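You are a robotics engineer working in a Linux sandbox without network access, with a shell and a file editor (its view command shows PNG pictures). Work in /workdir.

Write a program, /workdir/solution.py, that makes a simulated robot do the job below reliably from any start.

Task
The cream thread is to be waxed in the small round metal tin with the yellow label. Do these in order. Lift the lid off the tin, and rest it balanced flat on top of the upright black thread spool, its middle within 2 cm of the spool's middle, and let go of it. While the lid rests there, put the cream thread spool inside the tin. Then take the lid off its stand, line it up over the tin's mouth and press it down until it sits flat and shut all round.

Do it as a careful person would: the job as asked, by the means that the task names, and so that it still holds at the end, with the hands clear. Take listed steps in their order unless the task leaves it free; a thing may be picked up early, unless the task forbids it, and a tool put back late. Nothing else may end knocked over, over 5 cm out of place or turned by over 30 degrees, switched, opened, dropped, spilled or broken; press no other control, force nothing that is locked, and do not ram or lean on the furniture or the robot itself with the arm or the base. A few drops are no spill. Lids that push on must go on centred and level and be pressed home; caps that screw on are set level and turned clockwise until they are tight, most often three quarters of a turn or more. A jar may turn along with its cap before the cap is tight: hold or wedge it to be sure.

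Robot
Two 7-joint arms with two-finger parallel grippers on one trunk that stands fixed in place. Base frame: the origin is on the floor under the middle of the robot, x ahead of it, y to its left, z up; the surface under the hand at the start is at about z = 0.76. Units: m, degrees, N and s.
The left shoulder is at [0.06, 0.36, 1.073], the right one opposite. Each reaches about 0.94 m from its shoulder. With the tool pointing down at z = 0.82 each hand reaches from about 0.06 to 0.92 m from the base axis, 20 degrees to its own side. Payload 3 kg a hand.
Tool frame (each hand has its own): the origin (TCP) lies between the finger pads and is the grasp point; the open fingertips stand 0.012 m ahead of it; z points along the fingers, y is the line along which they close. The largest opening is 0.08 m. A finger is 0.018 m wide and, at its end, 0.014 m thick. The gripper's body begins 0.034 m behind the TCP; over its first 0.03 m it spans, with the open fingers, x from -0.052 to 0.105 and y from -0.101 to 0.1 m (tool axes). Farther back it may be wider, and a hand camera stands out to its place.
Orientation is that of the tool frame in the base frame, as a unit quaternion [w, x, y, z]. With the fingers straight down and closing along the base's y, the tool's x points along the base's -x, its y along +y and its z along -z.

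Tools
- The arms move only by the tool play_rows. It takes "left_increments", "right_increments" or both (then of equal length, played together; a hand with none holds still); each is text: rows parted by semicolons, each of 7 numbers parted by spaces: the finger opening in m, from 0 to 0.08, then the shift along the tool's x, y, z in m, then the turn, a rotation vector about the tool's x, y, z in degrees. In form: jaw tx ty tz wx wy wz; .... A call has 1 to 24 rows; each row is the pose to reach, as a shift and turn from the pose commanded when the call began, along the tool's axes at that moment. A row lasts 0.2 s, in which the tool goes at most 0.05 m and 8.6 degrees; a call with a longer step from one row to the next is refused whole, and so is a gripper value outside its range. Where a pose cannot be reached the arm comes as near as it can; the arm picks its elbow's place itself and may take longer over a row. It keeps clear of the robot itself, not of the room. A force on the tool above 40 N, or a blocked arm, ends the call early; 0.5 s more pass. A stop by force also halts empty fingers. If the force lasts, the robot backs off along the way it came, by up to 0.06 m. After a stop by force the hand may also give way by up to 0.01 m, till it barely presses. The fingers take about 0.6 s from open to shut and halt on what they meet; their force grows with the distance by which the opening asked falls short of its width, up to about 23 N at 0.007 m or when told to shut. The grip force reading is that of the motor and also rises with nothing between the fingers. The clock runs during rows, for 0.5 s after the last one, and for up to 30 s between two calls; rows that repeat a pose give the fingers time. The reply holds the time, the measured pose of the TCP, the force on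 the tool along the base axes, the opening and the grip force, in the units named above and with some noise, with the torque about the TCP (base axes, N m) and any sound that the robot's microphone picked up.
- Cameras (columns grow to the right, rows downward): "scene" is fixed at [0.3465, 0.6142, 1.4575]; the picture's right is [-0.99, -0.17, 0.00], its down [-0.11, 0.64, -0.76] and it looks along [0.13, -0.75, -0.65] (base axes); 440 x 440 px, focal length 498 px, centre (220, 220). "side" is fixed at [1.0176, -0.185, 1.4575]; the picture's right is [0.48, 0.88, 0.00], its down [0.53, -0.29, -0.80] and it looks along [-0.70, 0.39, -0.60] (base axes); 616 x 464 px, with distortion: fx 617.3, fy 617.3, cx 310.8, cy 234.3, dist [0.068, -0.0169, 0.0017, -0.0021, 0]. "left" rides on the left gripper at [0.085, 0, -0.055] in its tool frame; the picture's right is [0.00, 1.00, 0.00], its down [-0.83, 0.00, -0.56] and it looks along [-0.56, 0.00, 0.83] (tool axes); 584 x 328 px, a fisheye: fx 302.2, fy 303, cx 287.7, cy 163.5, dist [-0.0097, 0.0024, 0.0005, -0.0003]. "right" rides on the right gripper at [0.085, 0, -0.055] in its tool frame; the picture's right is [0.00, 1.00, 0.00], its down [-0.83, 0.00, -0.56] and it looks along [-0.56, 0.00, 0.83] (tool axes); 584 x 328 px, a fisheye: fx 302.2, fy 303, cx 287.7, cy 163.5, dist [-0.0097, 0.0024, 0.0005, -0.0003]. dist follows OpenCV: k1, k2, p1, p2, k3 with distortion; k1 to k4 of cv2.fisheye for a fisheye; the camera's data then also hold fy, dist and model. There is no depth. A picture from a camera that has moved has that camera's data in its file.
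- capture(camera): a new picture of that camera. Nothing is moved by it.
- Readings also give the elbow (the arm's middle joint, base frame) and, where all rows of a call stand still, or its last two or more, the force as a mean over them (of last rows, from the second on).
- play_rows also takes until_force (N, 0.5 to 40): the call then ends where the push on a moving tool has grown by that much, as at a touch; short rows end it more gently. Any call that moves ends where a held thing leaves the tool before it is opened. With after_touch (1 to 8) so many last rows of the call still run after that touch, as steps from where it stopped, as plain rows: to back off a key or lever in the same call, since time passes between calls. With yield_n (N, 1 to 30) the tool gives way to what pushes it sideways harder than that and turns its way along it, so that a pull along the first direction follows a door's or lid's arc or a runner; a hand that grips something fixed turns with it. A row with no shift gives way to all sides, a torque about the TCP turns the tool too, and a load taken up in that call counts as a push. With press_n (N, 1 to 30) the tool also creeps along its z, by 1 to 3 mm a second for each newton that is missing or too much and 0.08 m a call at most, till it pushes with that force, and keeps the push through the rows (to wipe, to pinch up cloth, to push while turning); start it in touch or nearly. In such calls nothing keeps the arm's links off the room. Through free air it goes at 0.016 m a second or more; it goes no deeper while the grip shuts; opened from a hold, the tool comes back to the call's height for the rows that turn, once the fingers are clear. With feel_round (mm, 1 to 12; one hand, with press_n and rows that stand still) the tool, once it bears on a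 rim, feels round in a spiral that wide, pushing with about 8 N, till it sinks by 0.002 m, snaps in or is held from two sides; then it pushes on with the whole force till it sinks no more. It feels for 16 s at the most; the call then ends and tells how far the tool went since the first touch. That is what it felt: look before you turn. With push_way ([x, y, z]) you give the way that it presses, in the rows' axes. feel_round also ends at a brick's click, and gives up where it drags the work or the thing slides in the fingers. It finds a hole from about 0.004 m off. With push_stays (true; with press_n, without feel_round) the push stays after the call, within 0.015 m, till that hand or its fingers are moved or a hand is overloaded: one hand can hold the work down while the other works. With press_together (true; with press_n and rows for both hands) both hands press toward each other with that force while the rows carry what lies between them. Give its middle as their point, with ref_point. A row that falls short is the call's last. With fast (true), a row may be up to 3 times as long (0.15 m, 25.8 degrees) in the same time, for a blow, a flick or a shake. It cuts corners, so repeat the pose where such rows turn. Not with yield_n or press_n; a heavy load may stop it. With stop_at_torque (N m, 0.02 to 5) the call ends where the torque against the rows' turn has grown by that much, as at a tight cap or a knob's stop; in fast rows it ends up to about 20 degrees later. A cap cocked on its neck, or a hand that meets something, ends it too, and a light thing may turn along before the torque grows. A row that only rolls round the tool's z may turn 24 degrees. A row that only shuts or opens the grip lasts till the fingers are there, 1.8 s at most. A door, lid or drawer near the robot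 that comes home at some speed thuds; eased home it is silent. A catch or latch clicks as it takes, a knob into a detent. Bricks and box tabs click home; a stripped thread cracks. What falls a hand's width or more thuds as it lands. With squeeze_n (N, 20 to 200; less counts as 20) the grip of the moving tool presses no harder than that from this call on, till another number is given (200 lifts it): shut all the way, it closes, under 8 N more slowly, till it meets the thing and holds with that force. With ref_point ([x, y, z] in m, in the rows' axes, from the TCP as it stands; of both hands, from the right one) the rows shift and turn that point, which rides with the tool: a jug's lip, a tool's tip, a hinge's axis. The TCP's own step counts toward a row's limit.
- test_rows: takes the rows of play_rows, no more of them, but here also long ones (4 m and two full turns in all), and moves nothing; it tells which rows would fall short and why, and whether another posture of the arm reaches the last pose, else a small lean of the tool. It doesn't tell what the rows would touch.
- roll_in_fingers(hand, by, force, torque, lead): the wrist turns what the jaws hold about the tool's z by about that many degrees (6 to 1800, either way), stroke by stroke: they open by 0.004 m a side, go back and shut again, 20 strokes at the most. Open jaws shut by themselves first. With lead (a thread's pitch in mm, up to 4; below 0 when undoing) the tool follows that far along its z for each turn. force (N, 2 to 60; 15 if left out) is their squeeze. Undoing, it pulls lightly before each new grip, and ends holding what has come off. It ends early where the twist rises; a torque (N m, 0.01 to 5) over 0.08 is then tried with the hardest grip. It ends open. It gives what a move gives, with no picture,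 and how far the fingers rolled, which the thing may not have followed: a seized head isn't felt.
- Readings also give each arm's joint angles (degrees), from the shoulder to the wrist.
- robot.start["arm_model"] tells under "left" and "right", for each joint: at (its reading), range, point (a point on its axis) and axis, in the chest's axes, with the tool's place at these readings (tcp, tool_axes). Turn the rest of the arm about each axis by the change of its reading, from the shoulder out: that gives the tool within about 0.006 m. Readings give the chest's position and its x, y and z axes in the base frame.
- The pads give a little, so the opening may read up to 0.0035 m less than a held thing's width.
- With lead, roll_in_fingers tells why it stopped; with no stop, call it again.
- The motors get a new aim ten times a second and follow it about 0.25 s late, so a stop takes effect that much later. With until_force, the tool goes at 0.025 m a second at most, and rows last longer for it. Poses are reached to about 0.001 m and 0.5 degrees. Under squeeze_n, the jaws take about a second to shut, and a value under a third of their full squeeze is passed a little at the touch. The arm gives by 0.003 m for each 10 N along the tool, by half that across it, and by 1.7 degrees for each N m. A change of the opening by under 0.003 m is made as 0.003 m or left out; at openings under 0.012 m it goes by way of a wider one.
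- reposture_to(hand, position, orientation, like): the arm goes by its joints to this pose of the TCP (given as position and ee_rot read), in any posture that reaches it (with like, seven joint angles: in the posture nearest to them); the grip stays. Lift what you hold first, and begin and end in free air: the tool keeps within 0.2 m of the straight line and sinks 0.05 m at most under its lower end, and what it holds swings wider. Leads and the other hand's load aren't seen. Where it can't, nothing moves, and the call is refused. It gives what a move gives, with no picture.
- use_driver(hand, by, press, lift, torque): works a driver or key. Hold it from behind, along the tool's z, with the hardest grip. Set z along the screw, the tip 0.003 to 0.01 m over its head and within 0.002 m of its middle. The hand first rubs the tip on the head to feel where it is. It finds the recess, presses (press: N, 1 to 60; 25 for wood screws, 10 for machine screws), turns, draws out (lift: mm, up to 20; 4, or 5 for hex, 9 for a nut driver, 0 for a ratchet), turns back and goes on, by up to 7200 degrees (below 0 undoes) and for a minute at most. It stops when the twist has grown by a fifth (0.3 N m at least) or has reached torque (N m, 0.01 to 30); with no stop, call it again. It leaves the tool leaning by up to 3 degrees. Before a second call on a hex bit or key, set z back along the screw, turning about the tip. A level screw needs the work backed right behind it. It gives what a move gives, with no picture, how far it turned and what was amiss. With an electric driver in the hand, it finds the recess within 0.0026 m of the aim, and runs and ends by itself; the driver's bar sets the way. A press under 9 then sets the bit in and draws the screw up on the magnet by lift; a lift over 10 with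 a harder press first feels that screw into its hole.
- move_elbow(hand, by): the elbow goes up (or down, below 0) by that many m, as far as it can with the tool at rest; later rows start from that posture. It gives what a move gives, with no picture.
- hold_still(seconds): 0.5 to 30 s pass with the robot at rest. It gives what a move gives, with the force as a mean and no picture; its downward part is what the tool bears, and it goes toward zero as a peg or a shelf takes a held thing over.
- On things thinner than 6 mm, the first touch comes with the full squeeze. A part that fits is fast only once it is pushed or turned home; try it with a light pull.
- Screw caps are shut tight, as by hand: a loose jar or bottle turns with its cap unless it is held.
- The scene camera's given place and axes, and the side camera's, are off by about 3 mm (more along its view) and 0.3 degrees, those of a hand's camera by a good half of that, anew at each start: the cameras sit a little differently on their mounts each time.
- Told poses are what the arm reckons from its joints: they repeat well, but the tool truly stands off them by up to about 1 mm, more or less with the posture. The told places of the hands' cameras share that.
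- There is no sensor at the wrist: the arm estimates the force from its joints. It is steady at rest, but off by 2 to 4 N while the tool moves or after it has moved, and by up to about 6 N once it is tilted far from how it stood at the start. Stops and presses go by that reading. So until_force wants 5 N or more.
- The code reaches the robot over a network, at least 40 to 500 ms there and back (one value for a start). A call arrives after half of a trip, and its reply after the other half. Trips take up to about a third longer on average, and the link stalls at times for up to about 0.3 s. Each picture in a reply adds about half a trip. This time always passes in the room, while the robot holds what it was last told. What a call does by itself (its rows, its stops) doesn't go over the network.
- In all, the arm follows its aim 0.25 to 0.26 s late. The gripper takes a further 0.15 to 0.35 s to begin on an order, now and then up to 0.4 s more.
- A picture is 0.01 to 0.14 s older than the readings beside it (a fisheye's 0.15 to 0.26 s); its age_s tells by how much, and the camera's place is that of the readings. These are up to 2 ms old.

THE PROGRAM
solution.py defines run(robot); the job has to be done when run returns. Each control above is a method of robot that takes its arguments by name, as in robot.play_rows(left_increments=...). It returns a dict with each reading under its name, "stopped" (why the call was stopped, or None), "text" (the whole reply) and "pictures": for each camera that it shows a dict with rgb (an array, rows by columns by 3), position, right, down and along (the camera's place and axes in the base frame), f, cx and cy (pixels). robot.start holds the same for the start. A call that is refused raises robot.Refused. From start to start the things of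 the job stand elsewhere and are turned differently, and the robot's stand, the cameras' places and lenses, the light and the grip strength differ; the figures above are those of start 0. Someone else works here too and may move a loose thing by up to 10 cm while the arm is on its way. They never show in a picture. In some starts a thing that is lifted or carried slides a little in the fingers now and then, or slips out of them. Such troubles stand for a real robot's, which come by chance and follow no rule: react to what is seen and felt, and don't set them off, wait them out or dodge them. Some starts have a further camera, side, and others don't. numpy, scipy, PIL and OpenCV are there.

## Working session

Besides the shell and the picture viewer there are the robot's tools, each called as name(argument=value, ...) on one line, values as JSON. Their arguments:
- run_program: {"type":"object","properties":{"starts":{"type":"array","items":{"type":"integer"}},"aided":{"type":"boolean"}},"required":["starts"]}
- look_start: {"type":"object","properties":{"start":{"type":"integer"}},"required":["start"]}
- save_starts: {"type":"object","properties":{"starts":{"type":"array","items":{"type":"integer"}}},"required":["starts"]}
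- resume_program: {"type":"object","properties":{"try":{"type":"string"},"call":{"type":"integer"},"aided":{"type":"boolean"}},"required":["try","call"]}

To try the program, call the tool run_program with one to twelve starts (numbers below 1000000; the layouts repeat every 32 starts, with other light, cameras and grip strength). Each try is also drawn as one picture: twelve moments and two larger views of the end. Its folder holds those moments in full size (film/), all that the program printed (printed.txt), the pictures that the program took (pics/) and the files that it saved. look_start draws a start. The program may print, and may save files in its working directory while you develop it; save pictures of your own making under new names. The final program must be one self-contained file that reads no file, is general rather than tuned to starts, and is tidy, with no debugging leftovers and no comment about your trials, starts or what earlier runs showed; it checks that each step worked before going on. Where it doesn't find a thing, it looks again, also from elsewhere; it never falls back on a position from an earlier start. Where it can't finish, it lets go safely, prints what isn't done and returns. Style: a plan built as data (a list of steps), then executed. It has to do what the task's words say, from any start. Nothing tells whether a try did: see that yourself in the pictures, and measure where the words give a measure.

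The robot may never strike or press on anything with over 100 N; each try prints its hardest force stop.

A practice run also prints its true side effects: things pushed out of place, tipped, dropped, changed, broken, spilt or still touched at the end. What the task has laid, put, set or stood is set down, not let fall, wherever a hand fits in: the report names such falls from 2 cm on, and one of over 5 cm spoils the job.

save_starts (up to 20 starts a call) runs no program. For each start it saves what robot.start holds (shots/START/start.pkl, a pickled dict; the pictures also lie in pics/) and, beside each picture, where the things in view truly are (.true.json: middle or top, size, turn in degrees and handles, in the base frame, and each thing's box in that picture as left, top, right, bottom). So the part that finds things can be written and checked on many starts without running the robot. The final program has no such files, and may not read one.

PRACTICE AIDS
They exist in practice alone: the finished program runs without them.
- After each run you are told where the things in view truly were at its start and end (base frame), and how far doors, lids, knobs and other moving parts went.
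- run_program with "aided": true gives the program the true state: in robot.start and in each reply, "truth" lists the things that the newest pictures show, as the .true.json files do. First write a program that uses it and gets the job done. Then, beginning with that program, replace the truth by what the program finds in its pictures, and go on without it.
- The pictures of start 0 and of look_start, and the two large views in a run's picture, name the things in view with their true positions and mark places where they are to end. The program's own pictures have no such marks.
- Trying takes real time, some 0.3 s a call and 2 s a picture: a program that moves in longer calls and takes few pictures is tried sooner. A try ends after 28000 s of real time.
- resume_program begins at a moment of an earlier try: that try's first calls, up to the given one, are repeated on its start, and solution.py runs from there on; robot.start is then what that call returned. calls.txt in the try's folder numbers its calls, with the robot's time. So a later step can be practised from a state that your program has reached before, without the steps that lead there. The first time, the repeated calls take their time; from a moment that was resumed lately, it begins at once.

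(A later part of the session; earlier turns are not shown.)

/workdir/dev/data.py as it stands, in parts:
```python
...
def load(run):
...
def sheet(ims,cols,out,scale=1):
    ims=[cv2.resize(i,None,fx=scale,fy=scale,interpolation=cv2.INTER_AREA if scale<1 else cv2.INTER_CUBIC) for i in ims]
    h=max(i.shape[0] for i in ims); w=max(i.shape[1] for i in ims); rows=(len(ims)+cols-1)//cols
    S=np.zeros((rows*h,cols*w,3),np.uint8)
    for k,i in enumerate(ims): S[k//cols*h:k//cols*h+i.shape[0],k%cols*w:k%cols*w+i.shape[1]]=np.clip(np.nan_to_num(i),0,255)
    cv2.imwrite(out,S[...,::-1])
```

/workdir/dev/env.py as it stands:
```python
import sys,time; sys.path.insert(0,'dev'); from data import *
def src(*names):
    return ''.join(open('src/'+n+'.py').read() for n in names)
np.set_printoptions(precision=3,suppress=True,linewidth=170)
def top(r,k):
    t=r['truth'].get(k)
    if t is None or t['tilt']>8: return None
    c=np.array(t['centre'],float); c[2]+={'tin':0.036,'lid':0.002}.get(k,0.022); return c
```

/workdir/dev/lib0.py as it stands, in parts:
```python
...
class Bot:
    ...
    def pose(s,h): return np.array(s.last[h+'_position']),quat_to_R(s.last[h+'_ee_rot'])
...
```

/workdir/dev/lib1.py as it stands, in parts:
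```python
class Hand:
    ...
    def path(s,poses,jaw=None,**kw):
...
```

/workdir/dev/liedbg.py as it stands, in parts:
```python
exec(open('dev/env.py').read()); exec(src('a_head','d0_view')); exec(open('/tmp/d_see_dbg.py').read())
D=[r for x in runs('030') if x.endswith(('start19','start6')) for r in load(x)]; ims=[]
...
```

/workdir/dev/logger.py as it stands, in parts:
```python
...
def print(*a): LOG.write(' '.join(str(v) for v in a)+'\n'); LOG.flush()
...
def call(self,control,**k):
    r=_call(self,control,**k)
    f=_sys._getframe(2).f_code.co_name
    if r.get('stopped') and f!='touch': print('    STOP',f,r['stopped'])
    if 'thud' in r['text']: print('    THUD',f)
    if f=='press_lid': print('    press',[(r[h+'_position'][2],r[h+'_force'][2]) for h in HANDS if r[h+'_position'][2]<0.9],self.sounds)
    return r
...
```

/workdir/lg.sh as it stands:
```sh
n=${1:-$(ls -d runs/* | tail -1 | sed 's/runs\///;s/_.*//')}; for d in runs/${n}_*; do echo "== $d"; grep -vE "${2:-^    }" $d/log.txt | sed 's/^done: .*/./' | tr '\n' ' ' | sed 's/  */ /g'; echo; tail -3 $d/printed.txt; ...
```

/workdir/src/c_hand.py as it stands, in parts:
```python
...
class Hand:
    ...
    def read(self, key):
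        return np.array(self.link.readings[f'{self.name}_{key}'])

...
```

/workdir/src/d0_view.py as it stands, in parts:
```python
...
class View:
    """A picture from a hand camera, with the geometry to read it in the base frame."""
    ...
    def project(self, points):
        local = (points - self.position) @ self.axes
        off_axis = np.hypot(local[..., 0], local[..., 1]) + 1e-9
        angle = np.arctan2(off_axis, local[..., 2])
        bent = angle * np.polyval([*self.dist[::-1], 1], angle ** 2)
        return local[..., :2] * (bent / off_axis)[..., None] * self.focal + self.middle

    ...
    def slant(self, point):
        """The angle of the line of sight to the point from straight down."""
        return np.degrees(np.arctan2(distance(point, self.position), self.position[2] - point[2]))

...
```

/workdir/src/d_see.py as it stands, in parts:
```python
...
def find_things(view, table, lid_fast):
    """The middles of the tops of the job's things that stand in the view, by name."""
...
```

run_program(starts=[1,12,19,7,9,11,14,16,18,10], aided=true)

```text
start 1: the program ran to its end; ended at 291 s after 199 calls; force stops 0; side effects: none; picture: runs/031_start1/film.png
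truly, at the start (base frame, m): small wax polish tin middle [0.38, -0.211, 0.795], turned -99.0 degrees; lid middle [0.38, -0.211, 0.833], turned -99.0 degrees; thread spool middle [0.357, 0.024, 0.781], turned 55.0 degrees; thread spool middle [0.45, -0.117, 0.781], turned 77.0 degrees; vice screw middle [0.57, -0.497, 0.812], turned to 0.0 degrees (shut 0.0, open 1440.0); vice jaw middle [0.57, -0.418, 0.815], slid to 0.0 (shut 0.0, open 0.012); thread spool middle [0.34, 0.25, 0.781], turned -90.0 degrees; white soaking dish middle [0.545, -0.13, 0.78], turned -90.0 degrees; long feather tray middle [0.63, 0.015, 0.77], turned -90.0 degrees; barred tail feather middle [0.634, 0.013, 0.77], turned 0.0 degrees; white goose feather middle [0.63, 0.054, 0.77], turned -1.0 degrees; black-tipped feather middle [0.638, -0.026, 0.769], turned 1.0 degrees; barred wing feather middle [0.619, 0.236, 0.764], turned -21.0 degrees
truly, at the end (base frame, m): small wax polish tin middle [0.38, -0.213, 0.795], turned -99.0 degrees; lid middle [0.38, -0.213, 0.833], turned -100.0 degrees; thread spool middle [0.357, 0.024, 0.781], turned 55.0 degrees; thread spool middle [0.38, -0.214, 0.785], turned 62.0 degrees; vice screw middle [0.57, -0.497, 0.812], turned to 0.0 degrees (shut 0.0, open 1440.0); vice jaw middle [0.57, -0.418, 0.815], slid to 0.0 (shut 0.0, open 0.012); pencil middle [0.575, 0.625, 0.764], turned 3.0 degrees; dark grey feather middle [0.532, 0.34, 0.763], turned 65.0 degrees; plywood gluing jig middle [0.545, 0.735, 0.765], turned -90.0 degrees; thick quill rail middle [0.581, 0.385, 0.762], turned -112.0 degrees; thread spool middle [0.34, 0.25, 0.781], turned -90.0 degrees; pointed clear quill tube middle [0.64, 0.418, 0.762], turned -92.0 degrees; small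 spotted feather middle [0.61, 0.375, 0.763], turned 6.0 degrees; waste quill stub middle [0.536, -0.278, 0.766], turned -81.0 degrees; tin scrap dish middle [0.53, -0.27, 0.772], turned -90.0 degrees; curved long quill middle [0.65, 0.391, 0.762], turned -4.0 degrees
truly, parts that move: vice screw turns from 0 (shut) to 1440 (open) degrees: 0 at the start, 0 to 0 on the way, 0 at the end; vice jaw slides from 0 (shut) to 12 (open) mm: 0 at the start, 0 to 0 on the way, 0 at the end

start 12: the program ran to its end; ended at 273 s after 206 calls; force stops 0; side effects: none; picture: runs/031_start12/film.png
truly, at the start (base frame, m): small wax polish tin middle [0.292, 0.008, 0.795], turned 70.0 degrees; lid middle [0.292, 0.008, 0.833], turned 70.0 degrees; thread spool middle [0.497, 0.14, 0.781], turned 160.0 degrees; thread spool middle [0.441, 0.039, 0.781], turned -150.0 degrees; vice jaw middle [0.62, -0.318, 0.815], slid to 0.0 (shut 0.0, open 0.012); sanding disc middle [0.832, -0.25, 0.835], turned to 0.0 degrees (shut 0.0, open 360.0); wooden stirring stick middle [0.695, -0.215, 0.761], turned -98.0 degrees; waste quill stub middle [0.598, -0.162, 0.766], turned -69.0 degrees; waste quill stub middle [0.586, -0.178, 0.766], turned -81.0 degrees; tin scrap dish middle [0.58, -0.17, 0.772], turned -90.0 degrees; sanding block middle [0.705, -0.11, 0.776], turned -80.0 degrees; waste quill stub middle [0.574, -0.162, 0.766], turned -93.0 degrees; waste quill stub middle [0.562, -0.178, 0.766], turned -105.0 degrees; vice screw middle [0.62, -0.397, 0.812], turned to 0.0 degrees (shut 0.0, open 1440.0); thread spool middle [0.39, 0.35, 0.781], turned -90.0 degrees; white soaking dish middle [0.595, -0.03, 0.78], turned -90.0 degrees
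truly, at the end (base frame, m): small wax polish tin middle [0.293, 0.008, 0.795], turned 70.0 degrees; lid middle [0.293, 0.008, 0.833], turned 71.0 degrees; thread spool middle [0.497, 0.14, 0.781], turned 160.0 degrees; thread spool middle [0.292, 0.008, 0.785], turned -152.0 degrees; thread spool middle [0.39, 0.35, 0.781], turned -90.0 degrees; dark grey feather middle [0.583, 0.44, 0.763], turned 65.0 degrees; vice screw middle [0.62, -0.397, 0.812], turned to 0.0 degrees (shut 0.0, open 1440.0); vice jaw middle [0.62, -0.318, 0.815], slid to 0.0 (shut 0.0, open 0.012); small spotted feather middle [0.66, 0.475, 0.763], turned 6.0 degrees; pencil middle [0.625, 0.725, 0.764], turned 3.0 degrees; straight long quill middle [0.68, 0.452, 0.763], turned 2.0 degrees
truly, parts that move: vice jaw slides from 0 (shut) to 12 (open) mm: 0 at the start, 0 to 0 on the way, 0 at the end; sanding disc turns from 0 (shut) to 360 (open) degrees: 0 at the start, 0 to 0 on the way, 0 at the end; vice screw turns from 0 (shut) to 1440 (open) degrees: 0 at the start, 0 to 0 on the way, 0 at the end

start 19: the program ran to its end; ended at 275 s after 238 calls; force stops 0; side effects: none; picture: runs/031_start19/film.png
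truly, at the start (base frame, m): small wax polish tin middle [0.704, -0.08, 0.795], turned 155.0 degrees; lid middle [0.704, -0.08, 0.833], turned 155.0 degrees; thread spool middle [0.847, 0.085, 0.781], turned 163.0 degrees; thread spool middle [0.823, -0.131, 0.781], turned -143.0 degrees; thread spool middle [0.79, 0.25, 0.781], turned -90.0 degrees
truly, at the end (base frame, m): small wax polish tin middle [0.705, -0.08, 0.795], turned 155.0 degrees; lid middle [0.847, 0.084, 0.805], turned 155.0 degrees; thread spool middle [0.847, 0.085, 0.781], turned 163.0 degrees; thread spool middle [0.858, -0.047, 0.781], turned -141.0 degrees
truly, parts that move: vice jaw slides from 0 (shut) to 12 (open) mm: 0 at the start, 0 to 0 on the way, 0 at the end

start 7: the program ran to its end; ended at 353 s after 250 calls; force stops 0; side effects: none; picture: runs/031_start7/film.png
truly, at the start (base frame, m): small wax polish tin middle [0.437, -0.074, 0.795], turned -6.0 degrees; lid middle [0.437, -0.074, 0.833], turned -6.0 degrees; thread spool middle [0.413, 0.157, 0.781], turned -46.0 degrees; thread spool middle [0.388, -0.264, 0.781], turned 2.0 degrees; vice jaw middle [0.57, -0.368, 0.815], slid to 0.0 (shut 0.0, open 0.012); vice screw middle [0.57, -0.447, 0.812], turned to 0.0 degrees (shut 0.0, open 1440.0); sanding disc middle [0.782, -0.3, 0.835], turned to 0.0 degrees (shut 0.0, open 360.0); wooden stirring stick middle [0.645, -0.265, 0.761], turned -98.0 degrees; waste quill stub middle [0.536, -0.228, 0.766], turned -81.0 degrees; tin scrap dish middle [0.53, -0.22, 0.772], turned -90.0 degrees; waste quill stub middle [0.548, -0.212, 0.766], turned -69.0 degrees; waste quill stub middle [0.512, -0.228, 0.766], turned -105.0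 degrees; waste quill stub middle [0.524, -0.212, 0.766], turned -93.0 degrees; sanding block middle [0.655, -0.16, 0.776], turned -80.0 degrees; white goose feather middle [0.63, 0.104, 0.77], turned -1.0 degrees; barred wing feather middle [0.619, 0.286, 0.764], turned -21.0 degrees
truly, at the end (base frame, m): small wax polish tin middle [0.437, -0.074, 0.795], turned -5.0 degrees; lid middle [0.437, -0.074, 0.833], turned -57.0 degrees; thread spool middle [0.412, 0.157, 0.781], turned -46.0 degrees; thread spool middle [0.438, -0.075, 0.785], turned 10.0 degrees; vice screw middle [0.57, -0.447, 0.812], turned to 0.0 degrees (shut 0.0, open 1440.0); vice jaw middle [0.57, -0.368, 0.815], slid to 0.0 (shut 0.0, open 0.012); dark grey feather middle [0.533, 0.39, 0.763], turned 65.0 degrees; thread spool middle [0.34, 0.3, 0.781], turned -90.0 degrees; thick quill rail middle [0.581, 0.435, 0.762], turned -112.0 degrees; small spotted feather middle [0.61, 0.425, 0.763], turned 6.0 degrees; pointed clear quill tube middle [0.64, 0.468, 0.762], turned -92.0 degrees; straight long quill middle [0.63, 0.402, 0.763], turned 2.0 degrees; curved long quill middle [0.65, 0.441, 0.762], turned -4.0 degrees; plywood gluing jig middle [0.545, 0.785, 0.765], turned -90.0 degrees; thin clear quill tube middle [0.642, 0.399, 0.761], turned -54.0 degrees
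truly, parts that move: vice jaw slides from 0 (shut) to 12 (open) mm: 0 at the start, 0 to 0 on the way, 0 at the end; vice screw turns from 0 (shut) to 1440 (open) degrees: 0 at the start, 0 to 0 on the way, 0 at the end; sanding disc turns from 0 (shut) to 360 (open) degrees: 0 at the start, 0 to 0 on the way, 0 at the end

start 9: the program ran to its end; ended at 359 s after 225 calls; force stops 0; side effects: none; picture: runs/031_start9/film.png
truly, at the start (base frame, m): small wax polish tin middle [0.428, 0.003, 0.795], turned -12.0 degrees; lid middle [0.428, 0.003, 0.833], turned -12.0 degrees; thread spool middle [0.371, 0.184, 0.781], turned -42.0 degrees; thread spool middle [0.43, -0.163, 0.781], turned -16.0 degrees; tin scrap dish middle [0.53, -0.22, 0.772], turned -90.0 degrees; waste quill stub middle [0.524, -0.212, 0.766], turned -93.0 degrees; waste quill stub middle [0.512, -0.228, 0.766], turned -105.0 degrees; waste quill stub middle [0.536, -0.228, 0.766], turned -81.0 degrees; waste quill stub middle [0.548, -0.212, 0.766], turned -69.0 degrees; vice jaw middle [0.57, -0.368, 0.815], slid to 0.0 (shut 0.0, open 0.012); barred wing feather middle [0.619, 0.286, 0.764], turned -21.0 degrees; white goose feather middle [0.63, 0.104, 0.77], turned -1.0 degrees; white soaking dish middle [0.545, -0.08, 0.78], turned -90.0 degrees; barred tail feather middle [0.634, 0.063, 0.77], turned 0.0 degrees; long feather tray middle [0.63, 0.065, 0.77], turned -90.0 degrees; speckled pheasant feather middle [0.641, 0.297, 0.763], turned -11.0 degrees
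truly, at the end (base frame, m): small wax polish tin middle [0.429, 0.001, 0.795], turned -12.0 degrees; lid middle [0.429, 0.001, 0.833], turned -9.0 degrees; thread spool middle [0.371, 0.184, 0.781], turned -42.0 degrees; thread spool middle [0.429, 0.001, 0.785], turned -16.0 degrees; vice screw middle [0.57, -0.447, 0.812], turned to 0.0 degrees (shut 0.0, open 1440.0); vice jaw middle [0.57, -0.368, 0.815], slid to 0.0 (shut 0.0, open 0.012); dark grey feather middle [0.533, 0.39, 0.763], turned 65.0 degrees; thread spool middle [0.34, 0.3, 0.781], turned -90.0 degrees; thick quill rail middle [0.581, 0.435, 0.762], turned -112.0 degrees; pencil middle [0.575, 0.675, 0.764], turned 3.0 degrees; small spotted feather middle [0.61, 0.425, 0.763], turned 6.0 degrees; pointed clear quill tube middle [0.64, 0.468, 0.762], turned -92.0 degrees; straight long quill middle [0.63, 0.402, 0.763], turned 2.0 degrees; curved long quill middle [0.65, 0.441, 0.762], turned -4.0 degrees
truly, parts that move: vice jaw slides from 0 (shut) to 12 (open) mm: 0 at the start, 0 to 0 on the way, 0 at the end; vice screw turns from 0 (shut) to 1440 (open) degrees: 0 at the start, 0 to 0 on the way, 0 at the end

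start 11: the program ran to its end; ended at 265 s after 194 calls; force stops 0; side effects: none; picture: runs/031_start11/film.png
truly, at the start (base frame, m): small wax polish tin middle [0.367, -0.051, 0.795], turned 26.0 degrees; lid middle [0.367, -0.051, 0.833], turned 26.0 degrees; thread spool middle [0.436, 0.161, 0.781], turned -132.0 degrees; thread spool middle [0.373, -0.181, 0.781], turned -119.0 degrees; vice jaw middle [0.57, -0.418, 0.815], slid to 0.0 (shut 0.0, open 0.012); tin scrap dish middle [0.53, -0.27, 0.772], turned -90.0 degrees; waste quill stub middle [0.536, -0.278, 0.766], turned -81.0 degrees; waste quill stub middle [0.512, -0.278, 0.766], turned -105.0 degrees; waste quill stub middle [0.524, -0.262, 0.766], turned -93.0 degrees; waste quill stub middle [0.548, -0.262, 0.766], turned -69.0 degrees; vice screw middle [0.57, -0.497, 0.812], turned to 0.0 degrees (shut 0.0, open 1440.0); wooden stirring stick middle [0.645, -0.315, 0.761], turned -98.0 degrees; sanding block middle [0.655, -0.21, 0.776], turned -80.0 degrees; sanding disc middle [0.782, -0.35, 0.835], turned to 0.0 degrees (shut 0.0, open 360.0); white soaking dish middle [0.545, -0.13, 0.78], turned -90.0 degrees; barred wing feather middle [0.619, 0.236, 0.764], turned -21.0 degrees
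truly, at the end (base frame, m): small wax polish tin middle [0.368, -0.053, 0.795], turned 26.0 degrees; lid middle [0.368, -0.053, 0.833], turned 35.0 degrees; thread spool middle [0.436, 0.161, 0.781], turned -132.0 degrees; thread spool middle [0.368, -0.048, 0.785], turned -74.0 degrees; vice screw middle [0.57, -0.497, 0.812], turned to 0.0 degrees (shut 0.0, open 1440.0); vice jaw middle [0.57, -0.418, 0.815], slid to 0.0 (shut 0.0, open 0.012); pencil middle [0.575, 0.625, 0.764], turned 3.0 degrees; dark grey feather middle [0.532, 0.34, 0.763], turned 65.0 degrees; thick quill rail middle [0.581, 0.385, 0.762], turned -112.0 degrees; thread spool middle [0.34, 0.25, 0.781], turned -90.0 degrees; pointed clear quill tube middle [0.64, 0.418, 0.762], turned -92.0 degrees; waste quill stub middle [0.512, -0.278, 0.766], turned -105.0 degrees; small spotted feather middle [0.61, 0.375, 0.763], turned 6.0 degrees; waste quill stub middle [0.536, -0.278, 0.766], turned -81.0 degrees; tin scrap dish middle [0.53, -0.27, 0.772], turned -90.0 degrees; curved long quill middle [0.65, 0.391, 0.762], turned -4.0 degrees
truly, parts that move: vice jaw slides from 0 (shut) to 12 (open) mm: 0 at the start, 0 to 0 on the way, 0 at the end; vice screw turns from 0 (shut) to 1440 (open) degrees: 0 at the start, 0 to 0 on the way, 0 at the end; sanding disc turns from 0 (shut) to 360 (open) degrees: 0 at the start, 0 to 0 on the way, 0 at the end

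start 14: the program ran to its end; ended at 266 s after 211 calls; force stops 0; side effects: none; picture: runs/031_start14/film.png
truly, at the start (base frame, m): small wax polish tin middle [0.438, -0.073, 0.795], turned -48.0 degrees; lid middle [0.438, -0.073, 0.833], turned -48.0 degrees; thread spool middle [0.453, 0.267, 0.781], turned 114.0 degrees; thread spool middle [0.453, -0.219, 0.781], turned -94.0 degrees; vice jaw middle [0.62, -0.368, 0.815], slid to 0.0 (shut 0.0, open 0.012); vice screw middle [0.62, -0.447, 0.812], turned to 0.0 degrees (shut 0.0, open 1440.0); thread spool middle [0.39, 0.3, 0.781], turned -90.0 degrees; barred wing feather middle [0.669, 0.286, 0.764], turned -21.0 degrees; sanding disc middle [0.832, -0.3, 0.835], turned to 0.0 degrees (shut 0.0, open 360.0); tan downy feather middle [0.696, 0.312, 0.764], turned -12.0 degrees; tin scrap dish middle [0.58, -0.22, 0.772], turned -90.0 degrees; lamp shade middle [0.912, 0.163, 1.183], turned to -0.0 degrees (shut 0.0, open 50.0); speckled pheasant feather middle [0.691, 0.297, 0.763], turned -11.0 degrees; white goose feather middle [0.68, 0.104, 0.77], turned -1.0 degrees; dark grey feather middle [0.583, 0.39, 0.763], turned 65.0 degrees; waste quill stub middle [0.598, -0.212, 0.766], turned -69.0 degrees
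truly, at the end (base frame, m): small wax polish tin middle [0.438, -0.074, 0.795], turned -48.0 degrees; lid middle [0.438, -0.074, 0.833], turned -55.0 degrees; thread spool middle [0.453, 0.267, 0.781], turned 114.0 degrees; thread spool middle [0.438, -0.073, 0.785], turned -95.0 degrees; vice screw middle [0.62, -0.447, 0.812], turned to 0.0 degrees (shut 0.0, open 1440.0); thread spool middle [0.39, 0.3, 0.781], turned -90.0 degrees; vice jaw middle [0.62, -0.368, 0.815], slid to 0.0 (shut 0.0, open 0.012); dark grey feather middle [0.583, 0.39, 0.763], turned 65.0 degrees; thick quill rail middle [0.631, 0.435, 0.762], turned -112.0 degrees; pencil middle [0.625, 0.675, 0.764], turned 3.0 degrees; small spotted feather middle [0.66, 0.425, 0.763], turned 6.0 degrees; pointed clear quill tube middle [0.69, 0.468, 0.762], turned -92.0 degrees
truly, parts that move: vice jaw slides from 0 (shut) to 12 (open) mm: 0 at the start, 0 to 0 on the way, 0 at the end; vice screw turns from 0 (shut) to 1440 (open) degrees: 0 at the start, 0 to 0 on the way, 0 at the end; sanding disc turns from 0 (shut) to 360 (open) degrees: 0 at the start, 0 to 0 on the way, 0 at the end; lamp shade turns from 0 (shut) to 50 (open) degrees: -0 at the start, -0 to -0 on the way, -0 at the end

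start 16: the program ran to its end; ended at 284 s after 190 calls; force stops 0; side effects: none; picture: runs/031_start16/film.png
truly, at the start (base frame, m): small wax polish tin middle [0.553, -0.175, 0.795], turned -176.0 degrees; lid middle [0.553, -0.175, 0.833], turned -176.0 degrees; thread spool middle [0.573, 0.181, 0.781], turned 31.0 degrees; thread spool middle [0.63, -0.161, 0.781], turned -117.0 degrees; thread spool middle [0.54, 0.3, 0.781], turned -90.0 degrees; white soaking dish middle [0.745, -0.08, 0.78], turned -90.0 degrees; vice jaw middle [0.77, -0.368, 0.815], slid to 0.0 (shut 0.0, open 0.012); waste quill stub middle [0.712, -0.228, 0.766], turned -105.0 degrees; tin scrap dish middle [0.73, -0.22, 0.772], turned -90.0 degrees; waste quill stub middle [0.724, -0.212, 0.766], turned -93.0 degrees; long feather tray middle [0.83, 0.065, 0.77], turned -90.0 degrees; waste quill stub middle [0.736, -0.228, 0.766], turned -81.0 degrees; barred tail feather middle [0.834, 0.063, 0.77], turned 0.0 degrees; white goose feather middle [0.83, 0.104, 0.77], turned -1.0 degrees; vice screw middle [0.77, -0.447, 0.812], turned to 0.0 degrees (shut 0.0, open 1440.0)
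truly, at the end (base frame, m): small wax polish tin middle [0.553, -0.173, 0.795], turned -177.0 degrees; lid middle [0.553, -0.173, 0.833], turned -177.0 degrees; thread spool middle [0.572, 0.181, 0.781], turned 31.0 degrees; thread spool middle [0.553, -0.173, 0.785], turned -117.0 degrees; thread spool middle [0.54, 0.3, 0.781], turned -90.0 degrees
truly, parts that move: vice jaw slides from 0 (shut) to 12 (open) mm: 0 at the start, 0 to 0 on the way, 0 at the end; vice screw turns from 0 (shut) to 1440 (open) degrees: 0 at the start, 0 to 0 on the way, 0 at the end

start 18: the program ran to its end; ended at 250 s after 214 calls; force stops 0; side effects: none; picture: runs/031_start18/film.png
truly, at the start (base frame, m): small wax polish tin middle [0.421, -0.071, 0.795], turned 79.0 degrees; lid middle [0.421, -0.071, 0.833], turned 79.0 degrees; thread spool middle [0.389, 0.093, 0.781], turned -12.0 degrees; thread spool middle [0.394, 0.002, 0.781], turned 12.0 degrees; lamp shade middle [0.862, 0.113, 1.183], turned to -0.0 degrees (shut 0.0, open 50.0); vice jaw middle [0.57, -0.418, 0.815], slid to 0.0 (shut 0.0, open 0.012); barred wing feather middle [0.619, 0.236, 0.764], turned -21.0 degrees; tan downy feather middle [0.645, 0.262, 0.764], turned -12.0 degrees; speckled pheasant feather middle [0.641, 0.247, 0.763], turned -11.0 degrees; grey goose feather middle [0.677, 0.261, 0.762], turned 39.0 degrees; grey down feather middle [0.697, 0.273, 0.764], turned -51.0 degrees; tiny grey feather middle [0.687, 0.226, 0.76], turned 52.0 degrees; small mottled feather middle [0.69, 0.252, 0.76], turned 26.0 degrees; small pointed feather middle [0.707, 0.229, 0.761], turned -127.0 degrees; tin scrap dish middle [0.53, -0.27, 0.772], turned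 -90.0 degrees; small rust feather middle [0.709, 0.249, 0.76], turned -41.0 degrees
truly, at the end (base frame, m): small wax polish tin middle [0.421, -0.071, 0.795], turned 80.0 degrees; lid middle [0.421, -0.071, 0.833], turned 82.0 degrees; thread spool middle [0.389, 0.093, 0.781], turned -12.0 degrees; thread spool middle [0.421, -0.07, 0.785], turned 43.0 degrees; vice screw middle [0.57, -0.497, 0.812], turned to 0.0 degrees (shut 0.0, open 1440.0); vice jaw middle [0.57, -0.418, 0.815], slid to 0.0 (shut 0.0, open 0.012); pencil middle [0.575, 0.625, 0.764], turned 3.0 degrees; dark grey feather middle [0.532, 0.34, 0.763], turned 65.0 degrees; plywood gluing jig middle [0.545, 0.735, 0.765], turned -90.0 degrees; thick quill rail middle [0.581, 0.385, 0.762], turned -112.0 degrees; thread spool middle [0.34, 0.25, 0.781], turned -90.0 degrees; pointed clear quill tube middle [0.64, 0.418, 0.762], turned -92.0 degrees; waste quill stub middle [0.512, -0.278, 0.766], turned -105.0 degrees; small spotted feather middle [0.61, 0.375, 0.763], turned 6.0 degrees; waste quill stub middle [0.536, -0.278, 0.766], turned -81.0 degrees; tin scrap dish middle [0.53, -0.27, 0.772], turned -90.0 degrees
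truly, parts that move: lamp shade turns from 0 (shut) to 50 (open) degrees: -0 at the start, -0 to -0 on the way, -0 at the end; vice jaw slides from 0 (shut) to 12 (open) mm: 0 at the start, 0 to 0 on the way, 0 at the end; vice screw turns from 0 (shut) to 1440 (open) degrees: 0 at the start, 0 to 0 on the way, 0 at the end

start 10: the program ran to its end; ended at 778 s after 456 calls; force stops 1, the hardest at 40 N; side effects: none; picture: runs/031_start10/film.png
truly, at the start (base frame, m): small wax polish tin middle [0.309, -0.057, 0.795], turned -169.0 degrees; lid middle [0.309, -0.057, 0.833], turned -169.0 degrees; thread spool middle [0.357, 0.161, 0.781], turned 100.0 degrees; thread spool middle [0.397, -0.01, 0.781], turned 45.0 degrees; vice jaw middle [0.57, -0.418, 0.815], slid to 0.0 (shut 0.0, open 0.012); tin scrap dish middle [0.53, -0.27, 0.772], turned -90.0 degrees; waste quill stub middle [0.548, -0.262, 0.766], turned -69.0 degrees; waste quill stub middle [0.536, -0.278, 0.766], turned -81.0 degrees; waste quill stub middle [0.524, -0.262, 0.766], turned -93.0 degrees; waste quill stub middle [0.512, -0.278, 0.766], turned -105.0 degrees; barred wing feather middle [0.619, 0.236, 0.764], turned -21.0 degrees; white goose feather middle [0.63, 0.054, 0.77], turned -1.0 degrees; speckled pheasant feather middle [0.641, 0.247, 0.763], turned -11.0 degrees; tan downy feather middle [0.645, 0.262, 0.764], turned -12.0 degrees; sanding block middle [0.655, -0.21, 0.776], turned -80.0 degrees; barred tail feather middle [0.634, 0.013, 0.77], turned 0.0 degrees
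truly, at the end (base frame, m): small wax polish tin middle [0.311, -0.055, 0.795], turned -169.0 degrees; lid middle [0.311, -0.055, 0.833], turned -169.0 degrees; thread spool middle [0.357, 0.161, 0.781], turned 100.0 degrees; thread spool middle [0.311, -0.056, 0.785], turned 45.0 degrees; vice screw middle [0.57, -0.497, 0.812], turned to 0.0 degrees (shut 0.0, open 1440.0); vice jaw middle [0.57, -0.418, 0.815], slid to 0.0 (shut 0.0, open 0.012); dark grey feather middle [0.532, 0.34, 0.763], turned 65.0 degrees; thick quill rail middle [0.581, 0.385, 0.762], turned -112.0 degrees; thread spool middle [0.34, 0.25, 0.781], turned -90.0 degrees; small spotted feather middle [0.61, 0.375, 0.763], turned 6.0 degrees; tin scrap dish middle [0.53, -0.27, 0.772], turned -90.0 degrees; curved long quill middle [0.65, 0.391, 0.762], turned -4.0 degrees; straight long quill middle [0.63, 0.352, 0.763], turned 2.0 degrees
truly, parts that move: vice jaw slides from 0 (shut) to 12 (open) mm: 0 at the start, 0 to 0 on the way, 0 at the end; vice screw turns from 0 (shut) to 1440 (open) degrees: 0 at the start, 0 to 0 on the way, 0 at the end
```

```bash
cd /workdir; sh lg.sh 031 '^    [a-z]' | cut -c1-1500
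```

```text
== runs/031_start1
 STOP move stopped in row 10 (left hand): the force on the tool changed by as much as was asked; the commanded pose now lies on the row's line, as far along as the tool got STOP move stopped in row 3 (left hand): the force on the tool changed by as much as was asked; the commanded pose now lies on the row's line, as far along as the tool got . STOP move stopped in row 7 (right hand): the force on the tool changed by as much as was asked; the commanded pose now lies on the row's line, as far along as the tool got STOP move stopped in row 2 (right hand): the force on the tool changed by as much as was asked; the commanded pose now lies on the row's line, as far along as the tool got . STOP move stopped in row 6 (left hand): the force on the tool changed by as much as was asked; the commanded pose now lies on the row's line, as far along as the tool got STOP move stopped in row 3 (left hand): the force on the tool changed by as much as was asked; the commanded pose now lies on the row's line, as far along as the tool got . STOP move stopped in row 7 (left hand): the force on the tool changed by as much as was asked; the commanded pose now lies on the row's line, as far along as the tool got STOP move stopped in row 3 (left hand): the force on the tool changed by as much as was asked; the commanded pose now lies on the row's line, as far along as the tool got . . STOP move stopped in row 5 (left hand): the force on the tool changed by as much as was asked; the commanded pose now 
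== runs/031_start10
 STOP move stopped in row 10 (left hand): the force on the tool changed by as much as was asked; the commanded pose now lies on the row's line, as far along as the tool got STOP move stopped in row 3 (left hand): the force on the tool changed by as much as was asked; the commanded pose now lies on the row's line, as far along as the tool got . STOP move stopped in row 6 (left hand): the force on the tool changed by as much as was asked; the commanded pose now lies on the row's line, as far along as the tool got STOP move stopped in row 2 (left hand): the force on the tool changed by as much as was asked; the commanded pose now lies on the row's line, as far along as the tool got . rest the lid on the black spool: the lid has slipped out of the fingers STOP move stopped in row 1 (right hand): the held thing left the tool; the commanded pose is now the measured one STOP move stopped in row 8 (right hand): the force on the tool changed by as much as was asked; the commanded pose now lies on the row's line, as far along as the tool got STOP move stopped in row 2 (right hand): the force on the tool changed by as much as was asked; the commanded pose now lies on the row's line, as far along as the tool got STOP move stopped in row 6 (left hand): the force on the tool changed by as much as was asked; the commanded pose now lies on the row's line, as far along as the tool got STOP move stopped in row 3 (left hand): the force on the tool changed by as much as was asked; the commanded 
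== runs/031_start11
 STOP move stopped in row 10 (left hand): the force on the tool changed by as much as was asked; the commanded pose now lies on the row's line, as far along as the tool got STOP move stopped in row 3 (left hand): the force on the tool changed by as much as was asked; the commanded pose now lies on the row's line, as far along as the tool got . STOP move stopped in row 6 (right hand): the force on the tool changed by as much as was asked; the commanded pose now lies on the row's line, as far along as the tool got STOP move stopped in row 3 (right hand): the force on the tool changed by as much as was asked; the commanded pose now lies on the row's line, as far along as the tool got . STOP move stopped in row 4 (left hand): the force on the tool changed by as much as was asked; the commanded pose now lies on the row's line, as far along as the tool got STOP move stopped in row 3 (left hand): the force on the tool changed by as much as was asked; the commanded pose now lies on the row's line, as far along as the tool got . STOP move stopped in row 6 (left hand): the force on the tool changed by as much as was asked; the commanded pose now lies on the row's line, as far along as the tool got STOP move stopped in row 3 (left hand): the force on the tool changed by as much as was asked; the commanded pose now lies on the row's line, as far along as the tool got . . STOP move stopped in row 5 (left hand): the force on the tool changed by as much as was asked; the commanded pose now 
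== runs/031_start12
 STOP move stopped in row 10 (right hand): the force on the tool changed by as much as was asked; the commanded pose now lies on the row's line, as far along as the tool got STOP move stopped in row 2 (right hand): the force on the tool changed by as much as was asked; the commanded pose now lies on the row's line, as far along as the tool got . STOP move stopped in row 7 (right hand): the force on the tool changed by as much as was asked; the commanded pose now lies on the row's line, as far along as the tool got STOP move stopped in row 2 (right hand): the force on the tool changed by as much as was asked; the commanded pose now lies on the row's line, as far along as the tool got . STOP move stopped in row 7 (right hand): the force on the tool changed by as much as was asked; the commanded pose now lies on the row's line, as far along as the tool got STOP move stopped in row 3 (right hand): the force on the tool changed by as much as was asked; the commanded pose now lies on the row's line, as far along as the tool got . STOP move stopped in row 6 (right hand): the force on the tool changed by as much as was asked; the commanded pose now lies on the row's line, as far along as the tool got STOP move stopped in row 2 (right hand): the force on the tool changed by as much as was asked; the commanded pose now lies on the row's line, as far along as the tool got . . STOP move stopped in row 5 (right hand): the force on the tool changed by as much as was asked; the commanded po
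== runs/031_start14
 STOP move stopped in row 9 (left hand): the force on the tool changed by as much as was asked; the commanded pose now lies on the row's line, as far along as the tool got STOP move stopped in row 3 (left hand): the force on the tool changed by as much as was asked; the commanded pose now lies on the row's line, as far along as the tool got . STOP move stopped in row 6 (right hand): the force on the tool changed by as much as was asked; the commanded pose now lies on the row's line, as far along as the tool got STOP move stopped in row 3 (right hand): the force on the tool changed by as much as was asked; the commanded pose now lies on the row's line, as far along as the tool got . STOP move stopped in row 7 (right hand): the force on the tool changed by as much as was asked; the commanded pose now lies on the row's line, as far along as the tool got STOP move stopped in row 4 (right hand): the force on the tool changed by as much as was asked; the commanded pose now lies on the row's line, as far along as the tool got . STOP move stopped in row 7 (left hand): the force on the tool changed by as much as was asked; the commanded pose now lies on the row's line, as far along as the tool got STOP move stopped in row 3 (left hand): the force on the tool changed by as much as was asked; the commanded pose now lies on the row's line, as far along as the tool got . . STOP move stopped in row 5 (left hand): the force on the tool changed by as much as was asked; the commanded pose now
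== runs/031_start16
 STOP move stopped in row 10 (right hand): the force on the tool changed by as much as was asked; the commanded pose now lies on the row's line, as far along as the tool got STOP move stopped in row 3 (right hand): the force on the tool changed by as much as was asked; the commanded pose now lies on the row's line, as far along as the tool got . STOP move stopped in row 6 (left hand): the force on the tool changed by as much as was asked; the commanded pose now lies on the row's line, as far along as the tool got STOP move stopped in row 3 (left hand): the force on the tool changed by as much as was asked; the commanded pose now lies on the row's line, as far along as the tool got . STOP move stopped in row 7 (right hand): the force on the tool changed by as much as was asked; the commanded pose now lies on the row's line, as far along as the tool got STOP move stopped in row 4 (right hand): the force on the tool changed by as much as was asked; the commanded pose now lies on the row's line, as far along as the tool got . STOP move stopped in row 7 (right hand): the force on the tool changed by as much as was asked; the commanded pose now lies on the row's line, as far along as the tool got STOP move stopped in row 3 (right hand): the force on the tool changed by as much as was asked; the commanded pose now lies on the row's line, as far along as the tool got . . STOP move stopped in row 5 (right hand): the force on the tool changed by as much as was asked; the commanded pose
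== runs/031_start18
 STOP move stopped in row 9 (left hand): the force on the tool changed by as much as was asked; the commanded pose now lies on the row's line, as far along as the tool got STOP move stopped in row 3 (left hand): the force on the tool changed by as much as was asked; the commanded pose now lies on the row's line, as far along as the tool got . STOP move stopped in row 6 (right hand): the force on the tool changed by as much as was asked; the commanded pose now lies on the row's line, as far along as the tool got STOP move stopped in row 2 (right hand): the force on the tool changed by as much as was asked; the commanded pose now lies on the row's line, as far along as the tool got . STOP move stopped in row 6 (left hand): the force on the tool changed by as much as was asked; the commanded pose now lies on the row's line, as far along as the tool got STOP move stopped in row 3 (left hand): the force on the tool changed by as much as was asked; the commanded pose now lies on the row's line, as far along as the tool got . STOP move stopped in row 6 (left hand): the force on the tool changed by as much as was asked; the commanded pose now lies on the row's line, as far along as the tool got STOP move stopped in row 3 (left hand): the force on the tool changed by as much as was asked; the commanded pose now lies on the row's line, as far along as the tool got . . STOP move stopped in row 5 (left hand): the force on the tool changed by as much as was asked; the commanded pose now l
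== runs/031_start19
 STOP move stopped in row 9 (right hand): the force on the tool changed by as much as was asked; the commanded pose now lies on the row's line, as far along as the tool got STOP move stopped in row 3 (right hand): the force on the tool changed by as much as was asked; the commanded pose now lies on the row's line, as far along as the tool got . STOP move stopped in row 6 (left hand): the force on the tool changed by as much as was asked; the commanded pose now lies on the row's line, as far along as the tool got STOP move stopped in row 3 (left hand): the force on the tool changed by as much as was asked; the commanded pose now lies on the row's line, as far along as the tool got . STOP move stopped in row 7 (left hand): the force on the tool changed by as much as was asked; the commanded pose now lies on the row's line, as far along as the tool got STOP move stopped in row 4 (left hand): the force on the tool changed by as much as was asked; the commanded pose now lies on the row's line, as far along as the tool got . put the cream spool in the tin: the cream has moved put the cream spool in the tin: the cream is no longer where it was put the cream spool in the tin: the cream is no longer where it was put the cream spool in the tin: the cream is no longer where it was put the cream spool in the tin: the cream is no longer where it was put the cream spool in the tin: the cream is no longer where it was not done: put the cream spool in the tin; lay the lid on the tin; press t
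== runs/031_start7
 STOP move stopped in row 9 (left hand): the force on the tool changed by as much as was asked; the commanded pose now lies on the row's line, as far along as the tool got STOP move stopped in row 3 (left hand): the force on the tool changed by as much as was asked; the commanded pose now lies on the row's line, as far along as the tool got . STOP move stopped in row 7 (right hand): the force on the tool changed by as much as was asked; the commanded pose now lies on the row's line, as far along as the tool got STOP move stopped in row 3 (right hand): the force on the tool changed by as much as was asked; the commanded pose now lies on the row's line, as far along as the tool got . STOP move stopped in row 1 (right hand): the held thing left the tool; the commanded pose is now the measured one rest the lid on the black spool: the lid has slipped out of the fingers STOP move stopped in row 7 (right hand): the force on the tool changed by as much as was asked; the commanded pose now lies on the row's line, as far along as the tool got STOP move stopped in row 4 (right hand): the force on the tool changed by as much as was asked; the commanded pose now lies on the row's line, as far along as the tool got . STOP move stopped in row 6 (left hand): the force on the tool changed by as much as was asked; the commanded pose now lies on the row's line, as far along as the tool got STOP move stopped in row 3 (left hand): the force on the tool changed by as much as was asked; the command
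== runs/031_start9
 STOP move stopped in row 10 (left hand): the force on the tool changed by as much as was asked; the commanded pose now lies on the row's line, as far along as the tool got STOP move stopped in row 3 (left hand): the force on the tool changed by as much as was asked; the commanded pose now lies on the row's line, as far along as the tool got . STOP move stopped in row 6 (left hand): the force on the tool changed by as much as was asked; the commanded pose now lies on the row's line, as far along as the tool got STOP move stopped in row 3 (left hand): the force on the tool changed by as much as was asked; the commanded pose now lies on the row's line, as far along as the tool got . STOP move stopped in row 5 (right hand): the force on the tool changed by as much as was asked; the commanded pose now lies on the row's line, as far along as the tool got STOP move stopped in row 3 (right hand): the force on the tool changed by as much as was asked; the commanded pose now lies on the row's line, as far along as the tool got . STOP move stopped in row 6 (left hand): the force on the tool changed by as much as was asked; the commanded pose now lies on the row's line, as far along as the tool got STOP move stopped in row 3 (left hand): the force on the tool changed by as much as was asked; the commanded pose now lies on the row's line, as far along as the tool got . . STOP move stopped in row 5 (left hand): the force on the tool changed by as much as was asked; the commanded pose now 
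```

```bash
cd /workdir && sed -i "s/if r.get('stopped') and f!='touch': print('    STOP',f,r\['stopped'\])/if r.get('stopped') and _sys._getframe(3).f_code.co_name!='touch' and f!='touch': print('    STOP',r['stopped'][:90])/" dev/logger.py && cat > lg.sh <<'EOF'
n=${1:-$(ls -d runs/* | tail -1 | sed 's/runs\///;s/_.*//')}; for d in runs/${n}_*; do echo "== $d"; grep -v 'as much as was asked' $d/log.txt | grep -vE "${2:-^    [a-z]}" | sed 's/^done: .*/./;s/the commanded pose.*//' | tr '\n' ' ' | sed 's/  */ /g' | cut -c1-1200; echo; tail -3 $d/printed.txt; done
EOF
sh lg.sh 031; grep -v 'as much as' runs/031_start19/log.txt | sed -n '/^done: rest/,$p' | cut -c1-170 | head -40
```

```text
== runs/031_start1
. . . . . . . 

== runs/031_start10
. . rest the lid on the black spool: the lid has slipped out of the fingers STOP move stopped in row 1 (right hand): the held thing left the tool; STOP move stopped in row 1 (right hand): the held thing left the tool; rest the lid on the black spool: the lid has slipped out of the fingers STOP move stopped in row 1 (right hand): the held thing left the tool; rest the lid on the black spool: the lid has slipped out of the fingers . . . STOP move stopped in row 3 (left hand): the force on the tool passed its limit at 40 N (the readings are from after the stop); press the lid shut: the lid did not snap shut . . . 

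== runs/031_start11
. . . . . . . 

== runs/031_start12
. . . . . . . 

== runs/031_start14
. . . . . . . 

== runs/031_start16
. . . . . . . 

== runs/031_start18
. . . . . . . 

== runs/031_start19
. . . put the cream spool in the tin: the cream has moved put the cream spool in the tin: the cream is no longer where it was put the cream spool in the tin: the cream is no longer where it was put the cream spool in the tin: the cream is no longer where it was put the cream spool in the tin: the cream is no longer where it was put the cream spool in the tin: the cream is no longer where it was not done: put the cream spool in the tin; lay the lid on the tin; press the lid shut; take the hands away 

== runs/031_start7
. . STOP move stopped in row 1 (right hand): the held thing left the tool; rest the lid on the black spool: the lid has slipped out of the fingers . . . . . 

== runs/031_start9
. . . . . . . 

done: rest the lid on the black spool
    look_for (('tin', 'black', 'lid'), [])
    look_for (('cream',), [])
    reach ('right', [((-60, 0), 27), ((0, 0), 7)], 't=164')
    sight r cream [ 0.8235 -0.1319  0.8034] err [ 0.5 -0.9]
put the cream spool in the tin: the cream has moved
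    look_for (('tin', 'black', 'lid'), [])
    look_for (('cream',), [])
    reach ('right', [((45, 25), 18), ((0, 25), 7)], 't=177')
put the cream spool in the tin: the cream is no longer where it was
    look_for (('tin', 'black', 'lid'), [])
    look_for (('cream',), [])
    reach ('right', [((45, 25), 26), ((0, 25), 7)], 't=199')
put the cream spool in the tin: the cream is no longer where it was
    look_for (('tin', 'black', 'lid'), [])
    look_for (('cream',), [])
    reach ('right', [((-15, 34), 14), ((0, 34), 7)], 't=220')
put the cream spool in the tin: the cream is no longer where it was
    look_for (('tin', 'black', 'lid'), [])
    look_for (('cream',), [])
    reach ('right', [((45, 25), 34), ((0, 25), 7)], 't=239')
put the cream spool in the tin: the cream is no longer where it was
    look_for (('tin', 'black', 'lid'), [])
    look_for (('cream',), [])
    reach ('right', [((-15, 34), 22), ((0, 34), 7)], 't=260')
put the cream spool in the tin: the cream is no longer where it was
not done: put the cream spool in the tin; lay the lid on the tin; press the lid shut; take the hands away
```

```bash
cd /workdir && cat recs.py mont.py dev/data.py; python recs.py runs/031_start19 160 225 | cut -c1-200
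```

```text
import json,sys
for l in open(sys.argv[1]+'/rec.jsonl'):
    r=json.loads(l)
    if len(sys.argv)>2 and not float(sys.argv[2])<=r['t']<=float(sys.argv[3]): continue
    print('%.0f'%r['t'],r['hand'][0],'/'.join(r['tags'][-2:]),[round(v,4) for v in r['pos']],r['gap'],' '.join('%s%s/%s'%(k[:3],str(t['centre']).replace(' ',''),t['tilt']) for k,t in r['truth'].items() if k!='brown'))
import sys,cv2,numpy as np
out=sys.argv[1]; cols=int(sys.argv[2]); sc=float(sys.argv[3]); fs=sys.argv[4:]
ims=[]
for f in fs:
    i=cv2.imread(f); i=cv2.resize(i,None,fx=sc,fy=sc,interpolation=cv2.INTER_CUBIC if sc>1 else cv2.INTER_AREA)
    cv2.putText(i,'/'.join(f.replace('runs/','').replace('/pics','').split('/')[-2:])[:-4],(3,14),0,0.45,(0,255,0),1); ims.append(i)
H=max(i.shape[0] for i in ims); W=max(i.shape[1] for i in ims)
rows=(len(ims)+cols-1)//cols
M=np.zeros((H*rows,W*cols,3),np.uint8)
for k,i in enumerate(ims): M[k//cols*H:k//cols*H+i.shape[0],k%cols*W:k%cols*W+i.shape[1]]=i
cv2.imwrite(out,M)
import json,glob,os,cv2,numpy as np
def load(run):
    recs=[json.loads(l) for l in open(run+'/rec.jsonl')]
    files=sorted((f for f in glob.glob(run+'/pics/*.json') if not os.path.basename(f).startswith('000_') and not f.endswith('true.json')),key=lambda f:int(os.path.basename(f).split('_')[0]))
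    out=[]
    for r,f in zip(recs,files):
        p=json.load(open(f)); 
        assert np.allclose(p['position'],r['cam'],atol=2e-4),(f,)
        p['rgb']=cv2.imread(f[:-5]+'.png')[...,::-1].copy(); r['file']=f[:-5]+'.png'; r['pic']=p; r['run']=os.path.basename(run); out.append(r)
    return out
def runs(*pats): return [r for p in pats for r in sorted(glob.glob('runs/'+p+'_*')) if os.path.exists(r+'/rec.jsonl')]
def sheet(ims,cols,out,scale=1):
    ims=[cv2.resize(i,None,fx=scale,fy=scale,interpolation=cv2.INTER_AREA if scale<1 else cv2.INTER_CUBIC) for i in ims]
    h=max(i.shape[0] for i in ims); w=max(i.shape[1] for i in ims); rows=(len(ims)+cols-1)//cols
    S=np.zeros((rows*h,cols*w,3),np.uint8)
    for k,i in enumerate(ims): S[k//cols*h:k//cols*h+i.shape[0],k%cols*w:k%cols*w+i.shape[1]]=np.clip(np.nan_to_num(i),0,255)
    cv2.imwrite(out,S[...,::-1])
164 l g/rest_lid [0.801, 0.0855, 0.8837] 0.0795 tin[0.705,-0.08,0.795]/0 lid[0.847,0.084,0.805]/0 bla[0.847,0.085,0.781]/0 cre[0.823,-0.131,0.781]/0
174 r lower_spool/load_tin [0.8242, -0.1313, 0.9495] 0.0521 tin[0.705,-0.08,0.795]/0 lid[0.847,0.084,0.805]/0 bla[0.847,0.085,0.781]/0 cre[0.823,-0.131,0.781]/0
177 r lower_spool/load_tin [0.8207, -0.1273, 0.8633] 0.0521 tin[0.705,-0.08,0.795]/0 lid[0.847,0.084,0.805]/0 bla[0.847,0.085,0.781]/0 cre[0.858,-0.047,0.781]/0
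184 r lower_spool/load_tin [0.8594, -0.0478, 0.95] 0.0521 tin[0.705,-0.08,0.795]/0 lid[0.847,0.084,0.805]/0 bla[0.847,0.085,0.781]/0 cre[0.858,-0.047,0.781]/0
186 r lower_spool/load_tin [0.8453, -0.0334, 0.9695] 0.0521 tin[0.705,-0.08,0.795]/0 lid[0.847,0.084,0.805]/0 bla[0.847,0.085,0.781]/0 cre[0.858,-0.047,0.781]/0
190 r lower_spool/load_tin [0.8731, -0.0622, 0.9697] 0.0521 tin[0.705,-0.08,0.795]/0 lid[0.847,0.084,0.805]/0 bla[0.847,0.085,0.781]/0 cre[0.858,-0.047,0.781]/0
195 r g/load_tin [0.8594, -0.0472, 1.0] 0.0 tin[0.705,-0.08,0.795]/0 lid[0.847,0.084,0.805]/0 bla[0.847,0.085,0.781]/0 cre[0.858,-0.047,0.781]/0
199 r g/load_tin [0.7823, -0.1243, 0.9998] 0.0 tin[0.705,-0.08,0.795]/0 lid[0.847,0.084,0.805]/0 bla[0.847,0.085,0.781]/0 cre[0.858,-0.047,0.781]/0
204 r lower_spool/load_tin [0.8584, -0.0482, 0.95] 0.0515 tin[0.705,-0.08,0.795]/0 lid[0.847,0.084,0.805]/0 bla[0.847,0.085,0.781]/0 cre[0.858,-0.047,0.781]/0
207 r lower_spool/load_tin [0.8444, -0.0335, 0.9692] 0.0515 tin[0.705,-0.08,0.795]/0 lid[0.847,0.084,0.805]/0 bla[0.847,0.085,0.781]/0 cre[0.858,-0.047,0.781]/0
210 r lower_spool/load_tin [0.8716, -0.0613, 0.9691] 0.0515 tin[0.705,-0.08,0.795]/0 lid[0.847,0.084,0.805]/0 bla[0.847,0.085,0.781]/0 cre[0.858,-0.047,0.781]/0
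216 r g/load_tin [0.8582, -0.0478, 1.0001] 0.0 tin[0.705,-0.08,0.795]/0 lid[0.847,0.084,0.805]/0 bla[0.847,0.085,0.781]/0 cre[0.858,-0.047,0.781]/0
220 r g/load_tin [0.7812, -0.1256, 0.9999] 0.0 tin[0.705,-0.08,0.795]/0 lid[0.847,0.084,0.805]/0 bla[0.847,0.085,0.781]/0 cre[0.858,-0.047,0.781]/0
```

```bash
cd /workdir && cat > dev/pics.py <<'EOF'
exec(open('dev/env.py').read()); exec(src('a_head','d0_view','d_see'))
D=[r for r in load('runs/'+sys.argv[1]) if float(sys.argv[2])<=r['t']<=float(sys.argv[3])]; ims=[]
for r in D[:12]:
    v=View(r['pic'],None if r.get('mount') is None else np.array(r['mount'])); f=find_things(v,.76,r['fast']); im=r['pic']['rgb'].copy()
    for k,p in f.items():
        u=v.project(p); cv2.putText(im,k,(int(u[0])+8,int(u[1])),0,0.45,(0,255,0))
    cv2.putText(im,'%.0f %s %s'%(r['t'],os.path.basename(r['file']),r['tags'][-2]if len(r['tags'])>1 else ''),(5,15),0,0.5,(0,255,255)); ims.append(im)
    print('%.0f'%r['t'],list(f),{k:round(v.slant(np.array(t['centre']))) for k,t in r['truth'].items()})
sheet(ims,int(sys.argv[4]) if len(sys.argv)>4 else 3,'m.png',0.85)
EOF
python dev/pics.py 031_start19 176 200
```

```text
177 ['cream'] {'tin': 32, 'lid': 53, 'black': 48, 'cream': 29}
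184 ['lid'] {'tin': 28, 'lid': 52, 'black': 49, 'cream': 28}
186 ['brown', 'lid'] {'tin': 21, 'lid': 48, 'black': 45, 'cream': 26, 'brown': 60}
190 ['lid'] {'tin': 30, 'lid': 51, 'black': 47, 'cream': 27}
195 ['brown', 'lid'] {'tin': 22, 'lid': 45, 'black': 42, 'cream': 23}
199 ['cream', 'lid'] {'tin': 27, 'lid': 56, 'black': 53, 'cream': 41}
```

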